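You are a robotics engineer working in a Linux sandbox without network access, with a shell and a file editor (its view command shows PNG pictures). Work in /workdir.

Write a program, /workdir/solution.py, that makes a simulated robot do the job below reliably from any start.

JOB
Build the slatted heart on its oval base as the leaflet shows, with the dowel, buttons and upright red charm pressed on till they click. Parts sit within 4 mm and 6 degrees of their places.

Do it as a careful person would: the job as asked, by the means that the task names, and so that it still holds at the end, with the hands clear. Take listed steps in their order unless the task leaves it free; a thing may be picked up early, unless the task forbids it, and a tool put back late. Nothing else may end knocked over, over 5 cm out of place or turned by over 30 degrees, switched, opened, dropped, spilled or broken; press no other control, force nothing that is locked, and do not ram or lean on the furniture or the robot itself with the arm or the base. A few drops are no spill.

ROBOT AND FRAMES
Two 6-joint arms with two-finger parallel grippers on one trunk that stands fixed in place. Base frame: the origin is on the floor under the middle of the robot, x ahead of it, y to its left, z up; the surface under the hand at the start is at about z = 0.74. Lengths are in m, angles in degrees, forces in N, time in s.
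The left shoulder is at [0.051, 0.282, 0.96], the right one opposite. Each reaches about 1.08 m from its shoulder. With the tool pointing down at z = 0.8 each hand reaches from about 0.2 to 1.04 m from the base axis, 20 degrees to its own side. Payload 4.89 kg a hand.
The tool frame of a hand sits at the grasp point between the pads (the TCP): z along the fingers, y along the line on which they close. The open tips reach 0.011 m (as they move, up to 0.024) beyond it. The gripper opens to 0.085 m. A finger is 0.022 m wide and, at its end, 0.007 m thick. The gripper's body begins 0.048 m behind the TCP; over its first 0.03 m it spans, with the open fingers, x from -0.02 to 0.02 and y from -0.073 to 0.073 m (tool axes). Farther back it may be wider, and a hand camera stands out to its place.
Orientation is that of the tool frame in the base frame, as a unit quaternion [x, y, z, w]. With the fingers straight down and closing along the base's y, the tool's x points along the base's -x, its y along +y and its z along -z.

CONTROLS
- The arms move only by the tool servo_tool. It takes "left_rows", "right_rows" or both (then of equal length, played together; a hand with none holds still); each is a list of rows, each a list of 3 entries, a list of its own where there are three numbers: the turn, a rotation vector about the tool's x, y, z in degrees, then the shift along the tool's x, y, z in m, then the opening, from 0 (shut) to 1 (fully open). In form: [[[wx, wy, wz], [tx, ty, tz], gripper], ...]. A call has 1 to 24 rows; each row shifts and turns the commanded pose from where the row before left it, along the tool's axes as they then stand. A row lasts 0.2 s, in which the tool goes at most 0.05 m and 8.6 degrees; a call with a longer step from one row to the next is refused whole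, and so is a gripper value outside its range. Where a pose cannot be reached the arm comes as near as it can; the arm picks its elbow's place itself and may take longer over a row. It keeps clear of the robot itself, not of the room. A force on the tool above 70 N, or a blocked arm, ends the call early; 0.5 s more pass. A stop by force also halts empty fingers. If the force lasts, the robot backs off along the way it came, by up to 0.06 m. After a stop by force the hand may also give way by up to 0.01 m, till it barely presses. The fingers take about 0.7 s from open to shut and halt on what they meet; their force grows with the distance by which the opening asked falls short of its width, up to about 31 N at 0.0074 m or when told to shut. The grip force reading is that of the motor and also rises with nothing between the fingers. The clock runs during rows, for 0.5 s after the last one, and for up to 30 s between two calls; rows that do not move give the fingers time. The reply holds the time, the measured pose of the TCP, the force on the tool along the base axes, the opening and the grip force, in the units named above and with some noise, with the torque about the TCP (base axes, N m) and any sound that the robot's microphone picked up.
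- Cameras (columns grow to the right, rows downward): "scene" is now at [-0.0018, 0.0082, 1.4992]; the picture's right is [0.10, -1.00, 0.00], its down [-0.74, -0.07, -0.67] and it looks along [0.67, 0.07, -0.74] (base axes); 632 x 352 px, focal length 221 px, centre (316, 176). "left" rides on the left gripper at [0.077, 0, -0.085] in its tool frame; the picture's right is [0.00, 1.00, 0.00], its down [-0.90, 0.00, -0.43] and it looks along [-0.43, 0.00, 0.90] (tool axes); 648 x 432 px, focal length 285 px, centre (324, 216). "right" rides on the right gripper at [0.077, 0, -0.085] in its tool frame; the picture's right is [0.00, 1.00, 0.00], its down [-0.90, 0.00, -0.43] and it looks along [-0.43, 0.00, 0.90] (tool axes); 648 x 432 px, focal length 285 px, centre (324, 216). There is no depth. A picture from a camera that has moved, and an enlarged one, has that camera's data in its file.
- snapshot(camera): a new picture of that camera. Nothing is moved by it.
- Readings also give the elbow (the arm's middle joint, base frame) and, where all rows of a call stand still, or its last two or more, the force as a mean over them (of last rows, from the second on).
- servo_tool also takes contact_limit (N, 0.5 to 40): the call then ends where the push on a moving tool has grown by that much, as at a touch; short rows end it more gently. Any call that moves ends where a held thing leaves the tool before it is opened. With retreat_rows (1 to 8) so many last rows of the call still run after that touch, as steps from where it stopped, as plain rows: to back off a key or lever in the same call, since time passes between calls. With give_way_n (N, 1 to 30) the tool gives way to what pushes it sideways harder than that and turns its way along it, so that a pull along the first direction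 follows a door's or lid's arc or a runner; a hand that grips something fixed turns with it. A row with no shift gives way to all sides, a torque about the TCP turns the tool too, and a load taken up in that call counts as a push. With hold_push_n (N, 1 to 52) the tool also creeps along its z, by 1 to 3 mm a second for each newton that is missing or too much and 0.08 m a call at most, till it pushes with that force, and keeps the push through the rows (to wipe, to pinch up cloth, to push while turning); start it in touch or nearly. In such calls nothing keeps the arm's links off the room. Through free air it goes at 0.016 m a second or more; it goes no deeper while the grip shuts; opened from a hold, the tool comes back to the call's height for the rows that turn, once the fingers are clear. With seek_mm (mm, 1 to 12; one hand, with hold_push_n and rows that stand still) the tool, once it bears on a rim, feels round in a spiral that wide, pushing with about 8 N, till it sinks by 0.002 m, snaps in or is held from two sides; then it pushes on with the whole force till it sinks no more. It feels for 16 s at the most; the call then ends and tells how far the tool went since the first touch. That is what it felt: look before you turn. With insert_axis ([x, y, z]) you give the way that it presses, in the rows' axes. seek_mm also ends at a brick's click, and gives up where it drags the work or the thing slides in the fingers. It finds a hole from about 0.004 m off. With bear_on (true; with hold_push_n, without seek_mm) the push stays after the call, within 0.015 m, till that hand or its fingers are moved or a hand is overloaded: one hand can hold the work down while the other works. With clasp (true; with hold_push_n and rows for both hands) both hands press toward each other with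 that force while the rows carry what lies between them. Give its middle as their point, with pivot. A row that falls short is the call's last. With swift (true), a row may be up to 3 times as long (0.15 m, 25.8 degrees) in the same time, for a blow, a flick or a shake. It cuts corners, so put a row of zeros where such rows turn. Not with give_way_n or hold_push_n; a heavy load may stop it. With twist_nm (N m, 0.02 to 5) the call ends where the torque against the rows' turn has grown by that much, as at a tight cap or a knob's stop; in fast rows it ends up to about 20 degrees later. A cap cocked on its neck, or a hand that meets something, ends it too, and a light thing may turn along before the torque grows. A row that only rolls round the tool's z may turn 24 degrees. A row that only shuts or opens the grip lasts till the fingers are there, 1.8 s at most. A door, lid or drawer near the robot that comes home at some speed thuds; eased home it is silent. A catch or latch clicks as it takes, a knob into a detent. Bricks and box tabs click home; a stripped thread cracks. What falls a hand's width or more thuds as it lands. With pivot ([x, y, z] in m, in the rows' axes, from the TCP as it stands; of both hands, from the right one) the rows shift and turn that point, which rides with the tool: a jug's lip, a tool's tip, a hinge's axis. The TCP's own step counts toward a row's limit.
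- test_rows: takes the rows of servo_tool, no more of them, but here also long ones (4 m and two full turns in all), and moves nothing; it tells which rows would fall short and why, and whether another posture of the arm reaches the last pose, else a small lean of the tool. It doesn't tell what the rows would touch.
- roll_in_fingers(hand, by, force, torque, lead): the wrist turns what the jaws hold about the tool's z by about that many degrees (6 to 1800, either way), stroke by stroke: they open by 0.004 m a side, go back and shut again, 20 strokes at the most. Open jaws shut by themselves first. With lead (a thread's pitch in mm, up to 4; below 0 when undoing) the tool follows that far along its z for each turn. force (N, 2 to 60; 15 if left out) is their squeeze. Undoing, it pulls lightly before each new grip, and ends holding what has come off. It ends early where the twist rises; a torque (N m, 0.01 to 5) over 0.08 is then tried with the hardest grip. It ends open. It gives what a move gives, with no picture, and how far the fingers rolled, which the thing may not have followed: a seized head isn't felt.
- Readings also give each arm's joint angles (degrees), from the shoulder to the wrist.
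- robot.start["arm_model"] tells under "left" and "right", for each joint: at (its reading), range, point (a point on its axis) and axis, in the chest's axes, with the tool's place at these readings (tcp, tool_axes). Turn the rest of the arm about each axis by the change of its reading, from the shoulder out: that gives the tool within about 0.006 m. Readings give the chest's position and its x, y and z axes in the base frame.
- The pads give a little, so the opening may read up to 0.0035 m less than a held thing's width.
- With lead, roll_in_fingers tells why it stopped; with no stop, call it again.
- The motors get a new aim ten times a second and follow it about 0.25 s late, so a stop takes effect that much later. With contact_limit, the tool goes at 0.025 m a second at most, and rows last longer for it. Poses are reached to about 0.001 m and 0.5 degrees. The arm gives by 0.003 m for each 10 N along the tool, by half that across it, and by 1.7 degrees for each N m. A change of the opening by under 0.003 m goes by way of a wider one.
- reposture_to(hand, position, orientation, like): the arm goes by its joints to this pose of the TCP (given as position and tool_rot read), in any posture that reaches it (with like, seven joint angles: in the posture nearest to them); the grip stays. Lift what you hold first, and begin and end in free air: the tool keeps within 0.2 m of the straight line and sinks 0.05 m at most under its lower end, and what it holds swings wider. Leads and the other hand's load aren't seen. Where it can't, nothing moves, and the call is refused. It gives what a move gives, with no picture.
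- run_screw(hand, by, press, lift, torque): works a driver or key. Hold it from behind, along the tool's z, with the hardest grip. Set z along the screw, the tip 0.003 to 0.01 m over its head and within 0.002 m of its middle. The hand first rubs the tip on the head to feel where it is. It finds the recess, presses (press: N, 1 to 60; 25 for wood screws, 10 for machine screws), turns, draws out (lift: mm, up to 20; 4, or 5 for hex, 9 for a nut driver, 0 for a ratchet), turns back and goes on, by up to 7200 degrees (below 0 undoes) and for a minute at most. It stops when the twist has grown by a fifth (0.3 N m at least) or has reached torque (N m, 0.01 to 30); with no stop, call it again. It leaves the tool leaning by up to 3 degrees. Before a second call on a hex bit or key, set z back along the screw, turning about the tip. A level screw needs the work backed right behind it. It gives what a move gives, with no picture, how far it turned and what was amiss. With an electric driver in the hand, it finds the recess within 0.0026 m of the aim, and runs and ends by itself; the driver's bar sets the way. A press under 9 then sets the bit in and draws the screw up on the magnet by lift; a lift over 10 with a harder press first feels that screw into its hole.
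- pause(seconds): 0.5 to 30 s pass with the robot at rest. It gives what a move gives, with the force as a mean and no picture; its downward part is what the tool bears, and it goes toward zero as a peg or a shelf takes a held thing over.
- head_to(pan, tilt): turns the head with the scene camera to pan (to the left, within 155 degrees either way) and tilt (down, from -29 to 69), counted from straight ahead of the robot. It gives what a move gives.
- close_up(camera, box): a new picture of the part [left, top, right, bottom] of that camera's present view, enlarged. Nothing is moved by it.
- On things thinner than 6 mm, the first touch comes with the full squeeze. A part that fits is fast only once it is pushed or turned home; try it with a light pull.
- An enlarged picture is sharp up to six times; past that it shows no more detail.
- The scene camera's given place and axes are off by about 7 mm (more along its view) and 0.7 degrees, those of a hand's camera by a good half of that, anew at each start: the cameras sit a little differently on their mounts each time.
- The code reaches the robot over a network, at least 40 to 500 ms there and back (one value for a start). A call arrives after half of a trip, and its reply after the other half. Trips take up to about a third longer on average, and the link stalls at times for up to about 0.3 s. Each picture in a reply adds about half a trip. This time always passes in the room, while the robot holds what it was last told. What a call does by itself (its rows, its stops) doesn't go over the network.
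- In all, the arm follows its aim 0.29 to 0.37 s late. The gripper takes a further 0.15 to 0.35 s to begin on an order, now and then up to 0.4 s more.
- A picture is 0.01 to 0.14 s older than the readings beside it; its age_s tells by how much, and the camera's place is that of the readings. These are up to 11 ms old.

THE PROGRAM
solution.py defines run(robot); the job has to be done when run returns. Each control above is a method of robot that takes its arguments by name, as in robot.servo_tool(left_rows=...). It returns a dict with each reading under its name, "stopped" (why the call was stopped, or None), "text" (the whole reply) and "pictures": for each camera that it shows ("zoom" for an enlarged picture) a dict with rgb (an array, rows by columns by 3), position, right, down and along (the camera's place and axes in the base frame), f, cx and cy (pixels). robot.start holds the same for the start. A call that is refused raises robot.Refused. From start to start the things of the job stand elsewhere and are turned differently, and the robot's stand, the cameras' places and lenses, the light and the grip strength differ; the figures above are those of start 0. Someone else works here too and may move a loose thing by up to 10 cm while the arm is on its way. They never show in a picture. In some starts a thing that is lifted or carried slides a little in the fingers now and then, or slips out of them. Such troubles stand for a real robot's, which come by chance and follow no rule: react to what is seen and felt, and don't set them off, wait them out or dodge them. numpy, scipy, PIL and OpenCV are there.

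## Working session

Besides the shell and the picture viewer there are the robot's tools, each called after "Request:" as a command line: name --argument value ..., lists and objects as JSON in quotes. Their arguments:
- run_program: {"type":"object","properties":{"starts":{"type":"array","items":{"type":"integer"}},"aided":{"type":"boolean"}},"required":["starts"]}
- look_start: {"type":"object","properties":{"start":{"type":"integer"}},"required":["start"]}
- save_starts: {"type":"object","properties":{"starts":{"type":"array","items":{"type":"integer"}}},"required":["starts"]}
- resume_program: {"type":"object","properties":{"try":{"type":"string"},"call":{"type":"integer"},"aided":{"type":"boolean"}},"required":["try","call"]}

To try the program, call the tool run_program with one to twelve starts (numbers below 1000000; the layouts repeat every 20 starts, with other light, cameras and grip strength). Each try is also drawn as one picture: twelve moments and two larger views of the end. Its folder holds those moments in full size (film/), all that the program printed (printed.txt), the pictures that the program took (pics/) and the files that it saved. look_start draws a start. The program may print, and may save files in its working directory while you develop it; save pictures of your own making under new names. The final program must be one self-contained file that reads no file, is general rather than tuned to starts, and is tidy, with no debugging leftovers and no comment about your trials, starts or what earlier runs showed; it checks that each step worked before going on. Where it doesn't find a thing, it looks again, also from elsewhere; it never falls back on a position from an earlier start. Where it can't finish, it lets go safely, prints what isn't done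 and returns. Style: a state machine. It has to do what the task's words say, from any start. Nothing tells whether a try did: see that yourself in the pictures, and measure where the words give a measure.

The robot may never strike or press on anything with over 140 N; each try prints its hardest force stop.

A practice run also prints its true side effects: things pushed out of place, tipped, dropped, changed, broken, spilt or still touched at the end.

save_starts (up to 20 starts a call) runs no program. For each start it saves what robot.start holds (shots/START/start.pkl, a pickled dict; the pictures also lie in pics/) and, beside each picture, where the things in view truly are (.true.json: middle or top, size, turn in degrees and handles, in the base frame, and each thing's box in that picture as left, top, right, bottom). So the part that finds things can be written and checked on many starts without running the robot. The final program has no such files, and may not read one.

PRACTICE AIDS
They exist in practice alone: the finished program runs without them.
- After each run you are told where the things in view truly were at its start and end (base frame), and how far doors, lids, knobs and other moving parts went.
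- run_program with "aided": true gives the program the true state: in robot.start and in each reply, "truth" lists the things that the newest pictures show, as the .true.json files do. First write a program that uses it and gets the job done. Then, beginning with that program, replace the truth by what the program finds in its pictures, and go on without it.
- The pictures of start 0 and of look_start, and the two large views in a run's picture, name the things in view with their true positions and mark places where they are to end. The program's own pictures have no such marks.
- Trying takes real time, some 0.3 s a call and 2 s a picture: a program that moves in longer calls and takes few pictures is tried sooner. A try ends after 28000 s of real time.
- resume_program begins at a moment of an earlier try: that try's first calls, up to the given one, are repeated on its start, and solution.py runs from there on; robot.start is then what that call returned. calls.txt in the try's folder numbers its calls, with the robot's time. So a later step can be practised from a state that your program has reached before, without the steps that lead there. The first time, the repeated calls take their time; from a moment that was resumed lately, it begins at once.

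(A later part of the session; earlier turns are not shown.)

```bash
cd /workdir; ls; ls dev dev/src; wc -l dev/src/*.py; cat dev/build.sh; cat dev/src/00*.py dev/src/10_geometry.py dev/src/20_body.py
```

```text
dev
pics
runs
shots
solution.py
start0
tmp_sheet.py
dev:
ba1.py
ba2.py
build.sh
cal_ba.pkl
col1.py
d1.py
d2.py
det1.py
det2.py
det3.py
det4.py
e1.py
e10.py
e2.py
e3.py
e4.py
e5.py
e6.py
e7.py
e8.py
e9.py
fing1.py
fing2.py
fing3.pkl
fing3.py
fing4.py
help.py
kin.py
lib0.py
lib1.py
meas1.py
meas2.py
meas3.py
mont.py
mounts.pkl
off.py
pf1.py
pf2.py
pf3.py
pfit.py
pl1.py
scenes.pkl
show.py
src
sv.py
truth_table.py
vlib.py

dev/src:
10_geometry.py
20_body.py
25_shapes.py
30_vision.py
35_parts.py
37_spotting.py
38_scene.py
39_planner.py
40_arm.py
  122 dev/src/10_geometry.py
  214 dev/src/20_body.py
   91 dev/src/25_shapes.py
  208 dev/src/30_vision.py
  188 dev/src/35_parts.py
  118 dev/src/37_spotting.py
   83 dev/src/38_scene.py
  200 dev/src/39_planner.py
  160 dev/src/40_arm.py
 1384 total
#!/bin/bash
# build.sh [extra files...]  -> solution.py
cd /workdir
cat dev/src/*.py "$@" > solution.py
python3 -c "import ast;ast.parse(open('solution.py').read())"
"""Builds the slatted heart in the leaflet's order, as a state machine.

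Lengths are in millimetres and angles in degrees; poses are 4 x 4 matrices.
"""
import copy
import itertools
from dataclasses import dataclass, field

import cv2
import numpy as np
from scipy.spatial.distance import cdist
from scipy.spatial.transform import Rotation

TABLE = 740.0
X, Y, Z = np.eye(3)


class Trouble(Exception):
    """A step did not work out; the state machine decides what follows."""


# ------------------------------------------------------------------ geometry

def shift(*offset):
    pose = np.eye(4)
    pose[:3, 3] = np.hstack(offset)
    return pose


def turn(axis, degrees):
    pose = np.eye(4)
    pose[:3, :3] = Rotation.from_rotvec(np.radians(degrees) * axis).as_matrix()
    return pose


def nudge(step):
    """The pose for a shift followed by a rotation vector, six numbers."""
    return shift(step[:3]) @ turn(np.asarray(step[3:]), 1.0)


def difference(start, end):
    """The six numbers that nudge the first pose into the second."""
    relative = inverse(start) @ end
    return np.r_[relative[:3, 3], Rotation.from_matrix(relative[:3, :3]).as_rotvec(degrees=True)]


def inverse(pose):
    return np.linalg.inv(pose)


def apply(pose, points):
    return np.asarray(points, float) @ pose[:3, :3].T + pose[:3, 3]


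def place(pose):
    return pose[:3, 3]


def heading(pose):
    return np.degrees(np.arctan2(pose[1, 0], pose[0, 0]))


def length(vectors):
    return np.linalg.norm(vectors, axis=-1)


def unit(vectors):
    return vectors / np.maximum(length(vectors), 1e-9)[..., None]


def wrap(angle, period=360.0):
    return (angle + period / 2) % period - period / 2


def flat(x, y, z, yaw=0.0):
    return shift(x, y, z) @ turn(Z, yaw)


def downward(point, side, tilt):
    """A tool pose that points down, its camera toward the side and raised by the tilt."""
    return shift(point) @ turn(Z, side) @ turn(Y, -tilt) @ turn(X, 180)


def straight(start, end, step=45.0, swing=8.0):
    """Poses on the straight way between two poses, without the first."""
    way = difference(start, end)
    count = int(max(1, np.ceil(length(way[:3]) / step), np.ceil(length(way[3:]) / swing)))
    return [start @ nudge(way * k / count) for k in range(1, count + 1)]


@dataclass
class Box:
    """An obstacle: a box of these half sizes, grown all round by the rounding."""
    pose: np.ndarray
    half: tuple
    rounding: float = 0.0

    def moved(self, pose):
        return Box(pose @ self.pose, self.half, self.rounding)

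    @property
    def top(self):
        return self.pose[2, 3] + np.abs(self.pose[2, :3]) @ self.half + self.rounding

    def distance(self, points):
        outside = np.abs((points - place(self.pose)) @ self.pose[:3, :3]) - self.half
        return length(np.maximum(outside, 0)) + np.minimum(outside.max(-1), 0) - self.rounding

    def balls(self):
        """Balls (x, y, z, radius) along the box's edges."""
        ticks = [np.linspace(-h, h, 1 + int(np.ceil(h / 9))) for h in self.half]
        grid = np.array(list(itertools.product(*ticks)))
        on_edge = (np.abs(grid) > np.array(self.half) - 0.01).sum(1) >= 2
        return np.c_[apply(self.pose, grid[on_edge]), np.full(on_edge.sum(), self.rounding)]


def box(x, y, z, rounding=0.0):
    """A box from the ranges that it spans."""
    spans = np.array([x, y, z], float)
    return Box(shift(spans.mean(1)), tuple(np.ptp(spans, axis=1) / 2 - rounding), rounding)


# ------------------------------------------------- the arms' reach and bulk

HANDS = ("left", "right")
MIRROR = {"left": np.array([1.0, -1.0, 1.0]), "right": np.ones(3)}
SHOULDER = np.array([60.0, -420.0, 960.0])
UPPER_ARM, FOREARM, SIDESTEP, WRIST, TOOL = 425.0, 392.0, 134.0, 100.0, 242.0
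JOINT_LOW = np.array([-165.0, -90.0, 10.0, -62.0, -165.0, -171.0])
JOINT_HIGH = np.array([165.0, 108.0, 158.0, 269.0, 165.0, 171.0])
JOINT_COST = np.array([1.6, 1.6, 1.2, 0.9, 0.9, 0.6])
WRIST_STRAIGHT = 14.0
FULL_GAP = 85.0
NOMINAL_MOUNT = shift(77, 0, -85) @ turn(Y, -25.47) @ turn(Z, 90)
TRUNK = [box((-200, 175), (-600, 600), (700, 800)), box((-80, 20), (-50, 50), (800, 1600), 45)]


def fingertip(gap):
    """How far the fingertips reach beyond the grasp point."""
    return np.interp(gap, [0, 17, 26, 34, 43, 51, 60, 68, 77, 85],
                     [24.0, 24.35, 24.0, 23.4, 22.3, 20.95, 19.1, 17.0, 14.1, 11.0])


def joints_for(hand, poses, flipped=False):
    """Joint angles for tool poses; rows of NaN where the arm cannot take the pose."""
    poses = np.reshape(poses, (-1, 4, 4))
    x, z, tcp = (poses[:, :3, k] * MIRROR[hand] for k in (0, 2, 3))
    centre = tcp - TOOL * z - SHOULDER
    sign = -1.0 if flipped else 1.0
    with np.errstate(invalid="ignore"):
        pan = np.arctan2(centre[:, 1], centre[:, 0]) - np.arcsin(SIDESTEP / length(centre[:, :2]))
        out = np.c_[np.cos(pan), np.sin(pan), np.zeros(len(pan))]
        side = np.cross(Z, out)
        link = sign * unit(np.cross(z, side))
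        wrist = centre - WRIST * link
        reach, rise = (wrist * out).sum(1), wrist[:, 2]
        elbow = np.arccos((reach ** 2 + rise ** 2 - UPPER_ARM ** 2 - FOREARM ** 2)
                          / (2 * UPPER_ARM * FOREARM))
        lift = np.arctan2(reach, rise) - np.arctan2(FOREARM * np.sin(elbow),
                                                    UPPER_ARM + FOREARM * np.cos(elbow))
        pitch = lift + elbow - np.arctan2(-link[:, 2], (link * out).sum(1))
        bend = sign * np.arccos(np.clip((z * side).sum(1), -1, 1))
        roll = np.arctan2((np.cross(x, link) * z).sum(1), -(link * x).sum(1))
        joints = np.degrees(np.c_[pan, lift, elbow, pitch, bend, roll])
        joints[:, 3] = wrap(joints[:, 3] - 104) + 104
        usable = ((joints > JOINT_LOW) & (joints < JOINT_HIGH)).all(1)
        usable &= np.abs(joints[:, 4]) > WRIST_STRAIGHT + 3
    joints[~usable] = np.nan
    return joints


def forward(hand, joints):
    """Tool poses and the centres of the balls that stand for the arm's links."""
    pan, lift, elbow, pitch, bend, roll = np.radians(np.reshape(joints, (-1, 6))).T[..., None]
    out = np.cos(pan) * X + np.sin(pan) * Y
    side = np.cross(Z, out)
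    upper = UPPER_ARM * (np.sin(lift) * out + np.cos(lift) * Z)
    lower = FOREARM * (np.sin(lift + elbow) * out + np.cos(lift + elbow) * Z)
    link = np.cos(lift + elbow - pitch) * out - np.sin(lift + elbow - pitch) * Z
    z = np.cos(bend) * side + np.sin(bend) * np.cross(side, link)
    x = -np.cos(roll) * link - np.sin(roll) * np.cross(z, link)
    wrist = SHOULDER + upper + lower + SIDESTEP * side
    centre = wrist + WRIST * link
    balls = [SHOULDER + 138 * side + k * upper for k in np.linspace(0, 1, 7)]
    balls += [SHOULDER + 7 * side + upper + k * lower for k in np.linspace(0, 1, 9)]
    balls += [wrist - k * side for k in (150, 85, 42)]
    balls += [wrist + k * link for k in (-25, 15, 55)]
    balls += [centre + k * z for k in (-25, 10, 45, 80)]
    mirror = MIRROR[hand]
    poses = np.tile(np.eye(4), (len(pan), 1, 1))
    poses[:, :3, 0], poses[:, :3, 2] = x * mirror, z * mirror
    poses[:, :3, 1] = np.cross(z * mirror, x * mirror)
    poses[:, :3, 3] = (centre + TOOL * z) * mirror
    return poses, np.stack(balls, 1) * mirror


LINK_RADII = np.array([72] + [62] * 5 + [72] * 2 + [52] * 8 + [47] * 6 + [43] * 4, float)
UPPER_LINKS, FOREARM_LINKS = 7, 16


def finger_balls(gap):
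    """Balls (x, y, z, radius) that stand for the two fingers, in the tool's frame."""
    tip, balls = fingertip(gap), []
    for side in (-1, 1):
        pad = gap / 2
        balls += [(x, side * (pad + 3.5), tip - z, 3.5)
                  for x in (-7.5, -2.5, 2.5, 7.5) for z in (3.5, 9, 15, 22, 32)]
        balls += [(x, side * (pad + y), tip, 0) for x in (-11, 11) for y in (0, 7)]
        balls += [(x, side * (pad + 7), tip - z, 6) for x in (-3, 3) for z in (12, 19, 27)]
    return np.array(balls)


def hand_balls(gap):
    """Balls that stand for the finger links, the gripper's body and the camera."""
    balls = [(0, y, -68, 20) for y in (-24, 0, 24)] + [(0, 0, -102, 39), (0, 0, -130, 41)]
    balls += [(82, y, -96, 17) for y in (-4, 4)] + [(56, 0, -111, 12)]
    balls += [(-42, 0, z, 15) for z in (-84, -104)]
    for side in (-1, 1):
        root = np.array([0, side * (gap / 2 + 10), fingertip(gap) - 41])
        knee = np.array([0, side * (gap / 2 + 26), fingertip(gap) - 52])
        elbow = np.array([0, side * (55 + gap / 12), -68 - gap / 6])
        ways = ((root, (0, side * 13, -62), 9, 10), (knee, elbow, 4, 11), (root, knee, 4, 10),
                (elbow, (0, side * 30, -88), 4, 13))
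        for start, end, wide, radius in ways:
            for point in np.linspace(start, end, 3):
                balls += [(x, point[1], point[2], radius) for x in (-wide, wide)]
    return np.array(balls, float)


def carried(poses, balls):
    return np.einsum("nij,kj->nki", poses[:, :3, :3], balls[:, :3]) + poses[:, None, :3, 3]


def room_around(points, radii, boxes):
    """For each set of balls, the least distance to any of the boxes; exact up to 40 mm."""
    room = np.full(len(points), 40.0)
    if not boxes:
        return room
    poses, half = np.array([piece.pose for piece in boxes]), np.array([piece.half for piece in boxes])
    reach = (np.abs(poses[:, :3, :3]) @ half[..., None])[..., 0] + [[piece.rounding + 40] for piece in boxes]
    low, high = (points - radii[:, None]).min(1), (points + radii[:, None]).max(1)
    near = ((low[:, None] < poses[:, :3, 3] + reach) & (high[:, None] > poses[:, :3, 3] - reach)).all(2)
    for k in np.flatnonzero(near.any(0)):
        sets = near[:, k]
        room[sets] = np.minimum(room[sets], (boxes[k].distance(points[sets]) - radii).min(1))
    return room


class Space:
    """The room that one arm has among the obstacles, with what it holds."""

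    def __init__(self, hand, gap, boxes, other_arm, load=()):
        self.hand, self.gap, self.boxes, self.other_arm = hand, gap, boxes, other_arm
        self.fingers, self.body = finger_balls(gap), hand_balls(gap)
        self.load = np.vstack([np.zeros((0, 4))] + [piece.balls() for piece in load])

    def room(self, joints, fingers_meet=None):
        """Least clearance in each posture; the fingers count against the given boxes only."""
        poses, links = forward(self.hand, joints)
        body = carried(poses, self.body)
        small = np.vstack([self.fingers, self.load])
        tips = carried(poses, small)
        bulk = np.concatenate([links[:, UPPER_LINKS:], body], 1)
        radii = np.r_[LINK_RADII[UPPER_LINKS:], self.body[:, 3]]
        table = box((100, 2000), (-2000, 2000), (0, TABLE))
        rooms = [room_around(links[:, UPPER_LINKS:], LINK_RADII[UPPER_LINKS:] + 6,
                             self.boxes + TRUNK + [table]),
                 room_around(links[:, :UPPER_LINKS], LINK_RADII[:UPPER_LINKS], TRUNK[1:]),
                 room_around(body, self.body[:, 3] + 3, self.boxes + TRUNK + [table]),
                 room_around(tips, small[:, 3],
                             self.boxes + TRUNK + [table] if fingers_meet is None else fingers_meet)]
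        whole = np.concatenate([links[:, :UPPER_LINKS], bulk, tips[:, ::3]], 1)
        sizes = np.r_[LINK_RADII[:UPPER_LINKS], radii, small[::3, 3]]
        apart = cdist(whole.reshape(-1, 3), self.other_arm[:, :3]) - self.other_arm[:, 3]
        rooms.append((apart.min(1).reshape(len(poses), -1) - sizes).min(1))
        first = len(LINK_RADII)
        own = length(whole[:, first:, None] - links[:, None, :FOREARM_LINKS]) - LINK_RADII[:FOREARM_LINKS]
        rooms.append((own.min(2) - sizes[first:]).min(1))
        return np.min(rooms, 0)

    def between(self, start, end, step):
        count = int(np.ceil((np.abs(end - start) * JOINT_COST).max() / step)) + 1
        return np.linspace(start, end, max(count, 2))

    def route(self, start, goal, margin=14.0):
        """Postures that lead from start to goal by straight joint moves, or None."""
        ends = np.array([start, goal])
        scant = np.minimum(self.room(ends) - 1, margin)

        def free(a, b):
            way = self.between(a, b, 1.6)
            away = np.abs((way[:, None] - ends) * JOINT_COST).max(2)
            wanted = np.minimum(margin, (scant + 0.8 * np.maximum(away - 2, 0)).min(1))
            return all((self.room(way[k::4]) >= wanted[k::4]).all() for k in range(min(4, len(way))))

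        if free(start, goal):
            return [start, goal]
        rises = [[self.raised(end, rise) for end in ends] for rise in (50, 110, 180, 260)]
        for above_start, above_goal in rises:
            for via in ([above_start], [above_goal], [above_start, above_goal]):
                path = [start] + via + [goal]
                if not np.isnan(via).any() and all(map(free, path, path[1:])):
                    return path
        return self.search(start, goal, free)

    def raised(self, joints, rise):
        pose = shift(-0.3 * rise, 0, rise) @ forward(self.hand, joints)[0][0]
        return joints_for(self.hand, pose, joints[4] < 0)[0]

    @staticmethod
    def search(start, goal, free):
        """Grows a tree from either end till the two meet, then cuts the corners."""
        dice = np.random.default_rng(1)
        low = np.maximum(np.minimum(start, goal) - 40, JOINT_LOW)
        high = np.minimum(np.maximum(start, goal) + 40, JOINT_HIGH)
        trees = [[start]], [[goal]]
        for attempt in range(400):
            grown, other = trees[attempt % 2], trees[1 - attempt % 2]
            aim = dice.uniform(low, high)
            branch = min(grown, key=lambda path: length((path[-1] - aim) * JOINT_COST))
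            step = aim - branch[-1]
            tip = branch[-1] + step * min(1, dice.uniform(8, 45) / length(step * JOINT_COST))
            if abs(tip[4]) < WRIST_STRAIGHT + 3 or not free(branch[-1], tip):
                continue
            grown.append(branch + [tip])
            nearest = min(other, key=lambda path: length((path[-1] - tip) * JOINT_COST))
            if free(tip, nearest[-1]):
                path = (grown[-1] + nearest[::-1])[::1 - 2 * (attempt % 2)]
                short = [0]
                while short[-1] < len(path) - 1:
                    ahead = range(len(path) - 1, short[-1] + 1, -1)
                    short.append(next((k for k in ahead if free(path[short[-1]], path[k])), short[-1] + 1))
                return [path[k] for k in short]
        return None

cat: 'dev/src/00*.py': No such file or directory
```

```bash
cd /workdir; cat dev/src/25_shapes.py dev/src/30_vision.py
```

```text
# ------------------------------------------------ shapes, as a camera sees them

def circle(radius, x=0.0, y=0.0, start=0.0, end=360.0, count=32):
    angles = np.radians(np.linspace(start, end, count, endpoint=end - start != 360))
    return np.c_[x + radius * np.cos(angles), y + radius * np.sin(angles)]


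def rectangle(x, y):
    return np.array([(x[0], y[0]), (x[1], y[0]), (x[1], y[1]), (x[0], y[1])], float)


def mirrored(right_half):
    right_half = np.array(right_half, float)
    return np.vstack([right_half, right_half[right_half[:, 0] > 0][::-1] * (-1, 1)])


def at_height(outline, z):
    return np.c_[outline, np.full(len(outline), float(z))]


def sides_of(ring):
    return np.stack([ring, np.roll(ring, -1, 0)], 1)


class Prism:
    """An outline drawn out along z."""

    def __init__(self, outline, bottom, top):
        self.faces = np.array([at_height(outline, bottom), at_height(outline, top)])
        low, high = map(sides_of, self.faces)
        self.walls = np.concatenate([low, high[:, ::-1]], 1)
        self.edges = np.vstack([low, high, np.stack(self.faces, 1)])
        self.points = np.vstack(self.faces)

    def draw(self, canvas, project, value):
        """Paints the shape and returns the edges that may lie on its outline."""
        for face in project(self.faces):
            cv2.fillPoly(canvas, [face], value, shift=3)
        for wall in project(self.walls):
            cv2.fillConvexPoly(canvas, wall, value, shift=3)
        return self.edges


class Lump:
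    """The convex hull of some points."""

    def __init__(self, points):
        self.points = np.array(points, float)

    def draw(self, canvas, project, value):
        pixels = project(self.points)
        hull = cv2.convexHull(pixels, returnPoints=False)[:, 0]
        cv2.fillConvexPoly(canvas, pixels[hull], value, shift=3)
        return sides_of(self.points[hull])


class Wire:
    """Edges that always show."""

    def __init__(self, edges):
        self.edges = np.array(edges, float)
        self.points = self.edges.reshape(-1, 3)

    def draw(self, canvas, project, value):
        return self.edges


def turned(profile, x=0.0, y=0.0, count=40):
    """A convex shape of revolution from its (radius, height) profile."""
    return Lump(np.vstack([at_height(circle(radius, x, y, count=count), z) for radius, z in profile]))


def block(x, y, z):
    return Lump(list(itertools.product(x, y, z)))


@dataclass
class Layer:
    """Shapes of one colour. Later layers of a list hide earlier ones."""
    shapes: list
    pose: np.ndarray = field(default_factory=lambda: np.eye(4))
    counts: bool = True

    def moved(self, pose, counts=True):
        return Layer(self.shapes, pose @ self.pose, self.counts and counts)


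def points_of(layers):
    return np.vstack([apply(layer.pose, shape.points) for layer in layers for shape in layer.shapes])


# ------------------------------------------------------------------ pictures

def window_around(camera, lens, points, border):
    """The part [left, top, right, bottom] of a camera's picture that shows the points."""
    size = np.array(lens["rgb"].shape[1::-1])
    seen = apply(inverse(camera), np.reshape(points, (-1, 3)))
    depth = np.maximum(seen[:, 2:], 40)
    pixels = (lens["cx"], lens["cy"]) + lens["f"] * seen[:, :2] / depth
    low = np.clip((pixels - lens["f"] * border / depth).min(0), 0, size)
    high = np.clip((pixels + lens["f"] * border / depth).max(0), 0, size)
    half = size / 2 * np.clip(((high - low) / size).max(), 1 / 6, 1)
    middle = np.clip((low + high) / 2, half, size - half)
    return [int(round(edge)) for edge in (*(middle - half), *(middle + half))]


class View:
    """A picture with the pose of the tool whose camera took it."""

    def __init__(self, picture, tool, mount, gap):
        self.rgb = np.asarray(picture["rgb"], np.float32)
        self.size = np.array(self.rgb.shape[1::-1])
        self.f, self.centre = picture["f"], np.array([picture["cx"], picture["cy"]]) - 0.5
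        self.tool, self.camera, self.gap = tool, tool @ mount, gap

    def cropped(self, low, high):
        """The same camera with another frame; it has no picture."""
        part = copy.copy(self)
        part.rgb, part.size, part.centre = None, high - low, self.centre - low
        return part

    def depth(self, points):
        return (points - place(self.camera)) @ self.camera[:3, 2]

    def project(self, points):
        seen = (points - place(self.camera)) @ self.camera[:3, :3]
        return self.centre + self.f * seen[..., :2] / np.maximum(seen[..., 2:], 10)

    def on_level(self, pixels, height):
        """Where the pixels' rays meet a level plane."""
        slopes = (np.asarray(pixels, float) - self.centre) / self.f
        rays = np.concatenate([slopes, np.ones_like(slopes[..., :1])], -1) @ self.camera[:3, :3].T
        return place(self.camera) + rays * (height - self.camera[2, 3]) / rays[..., 2:]


def draw(view, layers, pose):
    """A map of which layer shows where, at twice the picture's size, and each layer's edges."""
    canvas = np.zeros(2 * view.size[::-1], np.uint8)
    edges = []
    for number, layer in enumerate(layers, 1):
        def project(points, world=pose @ layer.pose):
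            return np.clip(16 * view.project(apply(world, points)) + 4, -3e5, 3e5).round().astype(np.int32)
        found = np.vstack([shape.draw(canvas, project, number) for shape in layer.shapes])
        edges.append(apply(layer.pose, found))
    return canvas, edges


def draw_balls(view, balls, canvas):
    scale = len(canvas) / view.size[1]
    for pixel, depth, radius in zip(view.project(balls[:, :3]), view.depth(balls[:, :3]), balls[:, 3]):
        if depth > radius + 10 and np.abs(pixel).max() < 5000:
            centre = tuple(int(v) for v in pixel * scale)
            cv2.circle(canvas, centre, int(scale * view.f * radius / depth), 255, -1)
    return canvas


def gripper_cover(view):
    """Where the camera's own gripper hides the scene, at twice the picture's size."""
    tip, shapes = fingertip(view.gap), [block((-14, 14), (-30, 30), (-80, -47))]
    for side in (-1, 1):
        pad = side * (view.gap / 2 + np.array([-0.6, 7.7, 14.0]))
        shapes += [block((-11.6, 11.6), pad[:2], (tip - 39, tip + 0.6)),
                   block((-9, 9), pad[1:], (tip - 42, tip - 2.5))]
    canvas = draw(view, [Layer(shapes)], view.tool)[0] * np.uint8(255)
    balls = hand_balls(view.gap)
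    balls = balls[balls[:, 0] < 30] + (0, 0, 0, 1.5)
    return draw_balls(view, np.c_[apply(view.tool, balls[:, :3]), balls[:, 3]], canvas)


def gripper_edges(gap):
    """The edges of the pads and the palm that the hand's own camera sees."""
    pad = np.array([[(-11, 0, -35), (-11, 0, -6)], [(-6, 0, 0), (6, 0, 0)],
                    [(10.4, 1, -2.7), (10.4, 5.5, -2.7)], [(11, 6.6, -34), (11, 6.6, -14)],
                    [(11, 1.5, -34), (11, 1.5, -5)], [(11, 2.5, -37.5), (11, 5.5, -37.5)],
                    [(-11, 0.5, -37.4), (-11, 2.5, -37.4)]]) + (0, gap / 2 + 0.08, fingertip(gap))
    palm = np.array([[(10.17, 8.5, -48.6), (10.17, 15.5, -48.6)]])
    edges = np.vstack([pad, palm]) if gap > 40 else pad
    return [Layer([Wire(np.vstack([edges, edges * (1, -1, 1)]))])]


def pick_out(image, pixels):
    """The image's values at these places."""
    where = np.ascontiguousarray(pixels, np.float32).reshape(len(pixels), -1, 2)
    values = cv2.remap(image, where, None, cv2.INTER_LINEAR, borderMode=cv2.BORDER_REPLICATE)
    return values.reshape(np.shape(pixels)[:-1] + image.shape[2:])


def outline_samples(view, layers, pose, cover):
    """Points of the model on outlines that show in the picture, with their normals there."""
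    canvas, edges = draw(view, layers, pose)
    if cover is not None:
        canvas = np.maximum(canvas, cover)
    points, normals = [np.zeros((0, 3))], [np.zeros((0, 2))]
    for number, (layer, ends) in enumerate(zip(layers, edges), 1):
        ends = ends[(view.depth(apply(pose, ends)) > 30).all(1)]
        if not layer.counts or not len(ends):
            continue
        along = np.diff(view.project(apply(pose, ends)), axis=1)[:, 0]
        marks = np.r_[0, np.cumsum(length(along))]
        steps = np.arange(1.5, marks[-1], 3.0)
        edge = np.searchsorted(marks, steps) - 1
        share = (steps - marks[edge]) / (marks[edge + 1] - marks[edge])
        point = ends[edge, 0] + share[:, None] * (ends[edge, 1] - ends[edge, 0])
        normal = unit(along[edge])[:, ::-1] * (1, -1)
        pixel = view.project(apply(pose, point))
        inside = ((pixel > 3) & (pixel < view.size - 4)).all(1)
        point, normal, pixel = point[inside], normal[inside], pixel[inside]
        near, far = (canvas[tuple((2 * pixel + 1 + side * normal).astype(int).T[::-1])] for side in (-2, 2))
        shows = (np.maximum(near, far) == number) & (near != far)
        if isinstance(layer.shapes[0], Wire):
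            shows = np.maximum(near, far) < number
        points.append(point[shows])
        normals.append((normal * np.where(far > near, -1, 1)[:, None])[shows])
    return np.vstack(points), np.vstack(normals)


def best_offset(view, pixels, normals, radius):
    """The shift in the picture that lays the outline best on edges."""
    step = max(1.0, radius / 14)
    blurred = cv2.GaussianBlur(view.rgb, (0, 0), step)
    thin = max(1, len(pixels) // 200)
    ticks = np.arange(-radius, radius + 0.1, step)
    offsets = np.array(list(itertools.product(ticks, ticks)))
    spots = pixels[::thin, None] + offsets
    across = step * normals[::thin, None]
    contrast = length(pick_out(blurred, spots + across) - pick_out(blurred, spots - across))
    worth = np.sqrt(np.minimum(contrast, 60)).mean(0)
    return offsets[np.argmax(worth * (1 - 0.1 * (length(offsets) / radius) ** 2))]


def nearest_edges(image, pixels, normals, radius):
    """How far along each normal the likeliest edge lies, and its contrast."""
    ticks = np.arange(-np.ceil(radius) - 2, np.ceil(radius) + 3)
    spots = pixels[:, None] + ticks[:, None] * normals[:, None]
    sideways = 1.5 * normals[:, None, ::-1] * (1, -1)
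    profile = sum(pick_out(image, spots + k * sideways) for k in (-1, 0, 1)) / 3
    slope = length(profile[:, 2:] - profile[:, :-2])
    before, peak, after = slope[:, :-2], slope[:, 1:-1], slope[:, 2:]
    worth = np.sqrt(peak) * ((peak >= before) & (peak > after)) * np.exp(-0.7 * (ticks[2:-2] / radius) ** 2)
    best = np.arange(len(pixels)), worth.argmax(1)
    fine = (after - before)[best] / np.maximum(2 * (2 * peak - before - after)[best], 1e-6)
    found = worth[best] > 0
    return ticks[2:-2][best[1]] + np.where(found, fine, 0), peak[best] * found


@dataclass
class Fit:
    pose: np.ndarray
    support: float
    doubt: np.ndarray


def fit(sights, guess, spread, search=0.0, reach=1.5):
    """Moves a model till its outlines lie on the edges in some pictures.

    Each sight is (view, layers, cover). The spread says how far the pose may be from the
    guess, along and about the model's own axes. The result's support is the share of the
    outline that lies on edges, its doubt the remaining uncertainty along the same axes.
    """
    images = [cv2.GaussianBlur(view.rgb, (0, 0), 0.9) for view, _, _ in sights]
    stiffness = np.diag(1 / np.maximum(np.asarray(spread, float), 1e-3) ** 2)
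    pose, result = guess, Fit(guess, 0.0, np.asarray(spread, float))
    rounds = [None] * (search > 0) + [reach, reach, reach / 2, reach / 2, 0.45, 0.3, 0.3]
    for radius in rounds:
        rows, misses, contrasts, limits = [], [], [], []
        for (view, layers, cover), image in zip(sights, images):
            points, normals = outline_samples(view, layers, pose, cover)
            if len(points) < 12:
                continue
            world = apply(pose, points)
            pixels, scale = view.project(world), view.f / view.depth(world)
            limit = max(2.0, (radius or search) * np.median(scale))
            if radius is None:
                miss = normals @ best_offset(view, pixels, normals, limit)
                contrast, limit = np.full(len(miss), 20.0), 1000.0
            else:
                miss, contrast = nearest_edges(image, pixels, normals, limit)
            outward = np.c_[normals, -(normals * (pixels - view.centre)).sum(1) / view.f] * scale[:, None]
            outward = outward @ view.camera[:3, :3].T @ pose[:3, :3]
            rows.append(np.c_[outward, np.radians(np.cross(points, outward))])
            misses.append(miss)
            contrasts.append(contrast)
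            limits.append(np.full(len(miss), limit))
        if not rows:
            return Fit(guess, 0.0, result.doubt)
        rows = np.vstack(rows)
        miss, contrast, limit = map(np.concatenate, (misses, contrasts, limits))
        step = np.zeros(6)
        for tolerance in (1.0, 0.6, 0.4, 0.3):
            weight = np.clip((contrast - 2) / 12, 0, 1) / (1 + ((miss - rows @ step) / (tolerance * limit)) ** 2) ** 2
            weight *= 0.5 / np.minimum(limit / 2, 4)
            normal_matrix = rows.T @ (rows * weight[:, None]) + stiffness
            step = np.linalg.solve(normal_matrix, rows.T @ (weight * miss) - stiffness @ difference(guess, pose))
        pose = pose @ nudge(step)
        on_edge = (contrast > 4) & (np.abs(miss - rows @ step) < 0.6 * limit)
        result = Fit(pose, float(on_edge.mean()), np.sqrt(np.diag(np.linalg.inv(normal_matrix))))
    return result
```

```bash
cd /workdir; cat dev/src/35_parts.py
```

```text
# ------------------------------------------------------------------ the parts
# A part's z axis points away from the face that it lies on; y is its "up" in the heart.

@dataclass
class Grip:
    """The tool's pose in a part's frame, the width between the pads there, and a penalty."""
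    pose: np.ndarray
    width: float
    cost: float = 0.0


def grip(tip, side, tilt, width, cost=0.0, offset=0.0):
    """A grip with the shut fingertips at a point, the pads slid sideways by the offset."""
    return Grip(downward(tip, side, tilt) @ shift(offset, 0, -fingertip(width)), width, cost)


def low_grips(y, width, sides, tilts, above=1.3, offsets=(0,)):
    """Grips whose fingertips end just above the face that the part lies on."""
    return [grip((0, y, above + (10 - offset * np.sign(tilt)) * np.sin(np.radians(abs(tilt)))), side, tilt, width,
                 abs(tilt) / 5 + abs(offset) / 2, -offset)
            for side in sides for tilt in tilts for offset in offsets]


@dataclass(eq=False)
class Kind:
    """How a kind of thing looks, what room it takes and how it can be held."""
    name: str
    colour: str
    layers: list
    bulk: list
    grips: list = ()
    period: float = 360.0
    count: int = 1

    @property
    def round(self):
        return self.period < 45

    @property
    def spins(self):
        """The turns about z that leave it looking the same."""
        return [turn(Z, angle) for angle in np.arange(0, 360, self.period)]


@dataclass(eq=False)
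class Thing:
    kind: Kind
    pose: np.ndarray
    quality: float = 1.0

    def boxes(self):
        return [piece.moved(self.pose) for piece in self.kind.bulk]

    def layers(self, counts=True):
        return [layer.moved(self.pose, counts) for layer in self.kind.layers]


def rims(*rings):
    return Layer([Wire(np.vstack([sides_of(ring) for ring in rings]))])


def square(half, z):
    return at_height(rectangle((-half, half), (-half, half)), z)


def oval(inset, z):
    return at_height(circle(1, count=64) * (87.7 - inset, 63.5 - inset), z)


def lump(*rings):
    return Lump(np.vstack(rings))


def peg(x, y, bottom, top):
    return turned([(2.95, bottom), (2.95, top - 1.4), (1.7, top)], x, y, count=16)


def slat(name, right_half, pieces, held, extras=()):
    """A slat, its origin between the holes; held is the range in y that the pads span."""
    holes = rims(*(at_height(circle(3.6, x, count=20), SLAT) for x in (-PEG_X, PEG_X)))
    return Kind(f"{name} slat", name, [Layer([Prism(mirrored(right_half), 0, SLAT)]), holes, *extras],
                [box((-half, half), span, (0, SLAT)) for half, span in pieces],
                low_grips(np.mean(held), np.ptp(held), (0, 180), (0, -10, 10)))


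SLAT, FRAME_DEPTH, PEG_LENGTH, PEG_X, CHARM_X = 6.0, 18.0, 14.0, 27.0, 70.0
PEG_ROWS = (-60.4, -26.5, 12.5, 56.4)
DOWEL_LENGTH, COLLAR_TOP, FOOT, BEAD_HEIGHT = 199.0, 20.2, 14.3, 23.0

BASE = Kind("oval base", "black",
            [Layer([lump(oval(0, 0), oval(0, 6.9), oval(2.6, 9.5)), lump(oval(6.4, 8), oval(6.4, 16.3), oval(9.2, 19))]),
             rims(square(7.4, 19))],
            [box((-x, x), (-y, y), (0, 19), 3) for x, y in ((88, 24), (80, 41), (66, 55), (42, 64))], period=180)
ROD = Layer([lump(square(4.95, 20), square(4.95, 197.7), square(3.5, DOWEL_LENGTH)),
             lump(square(10.9, 14.5), square(10.9, 18.3), square(9, COLLAR_TOP))])
DOWEL = Kind("dowel", "black", [Layer([lump(square(6.9, 0), square(6.9, 14.5)), *ROD.shapes])],
             [box((-5, 5), (-5, 5), (20, DOWEL_LENGTH)), box((-11, 11), (-11, 11), (0, 20))],
             [grip((0, 0, 75), 0, tilt, 10, cost, -3) for tilt, cost in ((-45, 0), (-55, 2), (-39, 2))], period=90)
STAND = Kind("base with its dowel", "black", [BASE.layers[0], ROD.moved(shift(0, 0, 5))],
             BASE.bulk + [piece.moved(shift(0, 0, 5)) for piece in DOWEL.bulk],
             [grip((0, 0, 172), side, tilt, 10, abs(tilt) / 15) for side in (0, 90) for tilt in (0, -20, -40)], period=180)
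BEAD = Kind("bead", "wood",
            [Layer([turned([(np.sqrt(15 ** 2 - z ** 2), 11.5 + z) for z in np.linspace(-11.5, 11.5, 9)])]),
             rims(at_height(circle(7.5), BEAD_HEIGHT))],
            [box((-14.5, 14.5), (-14.5, 14.5), (0, BEAD_HEIGHT), 10)],
            [Grip(downward((0, 0, 11.5), 0, tilt) @ shift(offset, 0, -16.5), 29, cost)
             for tilt, offset, cost in ((56, -3, 0), (-40, 2, 1), (-48, 3, 2), (64, -4, 3))], period=15, count=3)
FRAME = Kind("frame", "wood",
             [Layer([Prism(mirrored([(0, -45.3), (20.1, -45.3), (20.1, -70.3), (33.9, -70.3),
                                     (33.9, 70.3), (20.1, 70.3), (20.1, 14.6), (0, 14.6)]), 0, FRAME_DEPTH)]),
              Layer([peg(x, y, FRAME_DEPTH, FRAME_DEPTH + PEG_LENGTH) for x in (-PEG_X, PEG_X) for y in PEG_ROWS])],
             [box((-34, 34), (-70.5, 70.5), (0, FRAME_DEPTH))]
             + [box((x - 3, x + 3), (-63.5, 59.5), (FRAME_DEPTH, FRAME_DEPTH + PEG_LENGTH)) for x in (-PEG_X, PEG_X)],
             low_grips(-10, 68, (-90,), (0, 12, 24, -12), above=3) + low_grips(-10, 68, (90,), (0, -12), above=3))
BLACK = slat("black", [(102.6, -19.3), *circle(50.2, 52, -17, 10, 128, 13), (12.6, 15), (6, 7.6), (0, -1)],
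             [(103, (-19.5, 10)), (88, (10, 33))], (-19.3, 13.5))
PURPLE = slat("purple", [(99.3, -15.3), (103, 0), (103.8, 15.4)], [(104, (-15.5, 15.5))], (-15.3, 15.4),
              [Layer([peg(CHARM_X, 0, SLAT, PEG_LENGTH)])])
BLUE = slat("blue", [(75.6, -13.7), (87.1, 0), (96.1, 14)], [(96, (-14, 14))], (-13.7, 14))
WHITE = slat("white", [(0, -49.1), (67.3, 11.5)], [(67, (-9, 11.5)), (44, (-29, -9)), (22, (-49, -29))], (-49.1, 11.5))
BUTTON = Kind("button", "wood",
              [Layer([turned([(7.5, 0), (7.95, 0.7), (7.95, 8.2), (7.3, 10.3), (5.6, 12.0), (3, 12.9)])])],
              [box((-8, 8), (-8, 8), (0, 13), 5)],
              low_grips(0, 16, (0,), (0, 12, 22, -15, -28), offsets=(0, 4, -4)), period=15, count=8)
CHARM = Kind("charm", "red",
             [Layer([Prism(mirrored([(0, -14.7), (1.2, -14.3), *circle(8.5, 8.4, 6.5, -42, 150, 14), (0, 9)]), 0, 13)])],
             [box((-17, 17), (-2, 15), (0, 13), 5), box((-9, 9), (-15, 0), (0, 13), 5)],
             low_grips(6.5, 34, (-90, 90), (0, 12, 22, -15, -28), offsets=(0, 4, -4)))
HOLDER = Kind("dowel holder", "wood", [Layer([lump(square(19.8, 0), square(19.8, 12.3))])],
              [box((-20, 20), (-20, 20), (0, 12.5))], period=90)
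TRAY = Kind("tray", "green", [Layer([block((-139.7, 139.7), (-159.7, 159.7), (1, 16.3))])],
            [box((-140, 140), (-160, 160), (0, 5))]
            + [box(span, (-160, 160), (0, 17)) for span in ((-140, -134), (134, 140))]
            + [box((-140, 140), span, (0, 17)) for span in ((-160, -154), (154, 160))], period=180, count=2)
RAIL_SPANS = [((x - 4, x + 4), (-145, 145 if abs(x) < 50 else 80), (5, 13)) for x in (-75, -17, 17, 75)]
RAILS = Kind("rails", "wood", [Layer([block(*spans) for spans in RAIL_SPANS])], [box(*spans) for spans in RAIL_SPANS])
LEAFLET = Kind("leaflet", "white", [Layer([Lump([(x, y, z) for x in (-210, 210) for y, z in ((-95, 0), (58, 265))])])],
               [Box(shift(0, -18, 132) @ turn(X, -30), (214, 6, 156)), box((-214, 214), (-95, 100), (0, 8)),
                box((-214, 214), (0, 100), (0, 160))])
SLATS = (WHITE, BLUE, PURPLE, BLACK)
PARTS = (BASE, FRAME, *SLATS, CHARM, BEAD, BUTTON)
PEG_ENDS = Layer([peg(x, 0, SLAT, PEG_LENGTH) for x in (-PEG_X, PEG_X)])


@dataclass(eq=False)
class Seat:
    """Where a part belongs on its host. It comes in against its own axis and is engaged
    for the last stretch of the travel; a push of more than the force means that it has stopped."""
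    kind: Kind
    host: Kind
    pose: np.ndarray
    axis: np.ndarray
    travel: float
    force: float
    clicks: bool = False

    @property
    def in_front(self):
        return self.host in (FRAME, PURPLE)

    def out(self, host_pose, distance):
        """The part's pose at this distance before its seat."""
        return host_pose @ self.pose @ shift(distance * self.axis)


FRAME_SEAT = Seat(FRAME, STAND, shift(0, 9, 214) @ turn(X, 90), Y, 35, 5)
LEAFLET_ORDER = [
    Seat(DOWEL, BASE, shift(0, 0, 5), Z, 14, 12, clicks=True),
    *(Seat(BEAD, STAND, shift(0, 0, 25.3 + k * BEAD_HEIGHT), Z, 178.7 - k * BEAD_HEIGHT, 4) for k in range(3)),
    FRAME_SEAT,
    *(Seat(kind, FRAME, shift(0, y, FRAME_DEPTH), Z, PEG_LENGTH, 5) for kind, y in zip(SLATS, PEG_ROWS)),
    *(Seat(BUTTON, FRAME, shift(x, y, FRAME_DEPTH + SLAT), Z, 8, 14, clicks=True)
      for y in PEG_ROWS[::-1] for x in (-PEG_X, PEG_X)),
    Seat(CHARM, PURPLE, shift(CHARM_X, 0, SLAT), Z, 8, 14, clicks=True)]
STEADYING_GRIPS = [Grip(shift(0, y, FRAME_DEPTH - 2 - 10 * np.cos(np.radians(lean))) @ turn(X, 90 - lean)
                        @ turn(Z, side) @ shift(0, 0, -fingertip(68)), 68, cost)
                   for y, lean, cost in ((-12, 35, 0), (-12, 45, 1), (0, 25, 3), (20, 16, 8)) for side in (90, -90)]


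def finished_heart(stand):
    """All parts in their places on a stand with this pose."""
    things = [Thing(STAND, stand)]
    for seat in LEAFLET_ORDER[1:]:
        host = next(thing for thing in things if thing.kind is seat.host)
        things.append(Thing(seat.kind, host.pose @ seat.pose))
    return things
```

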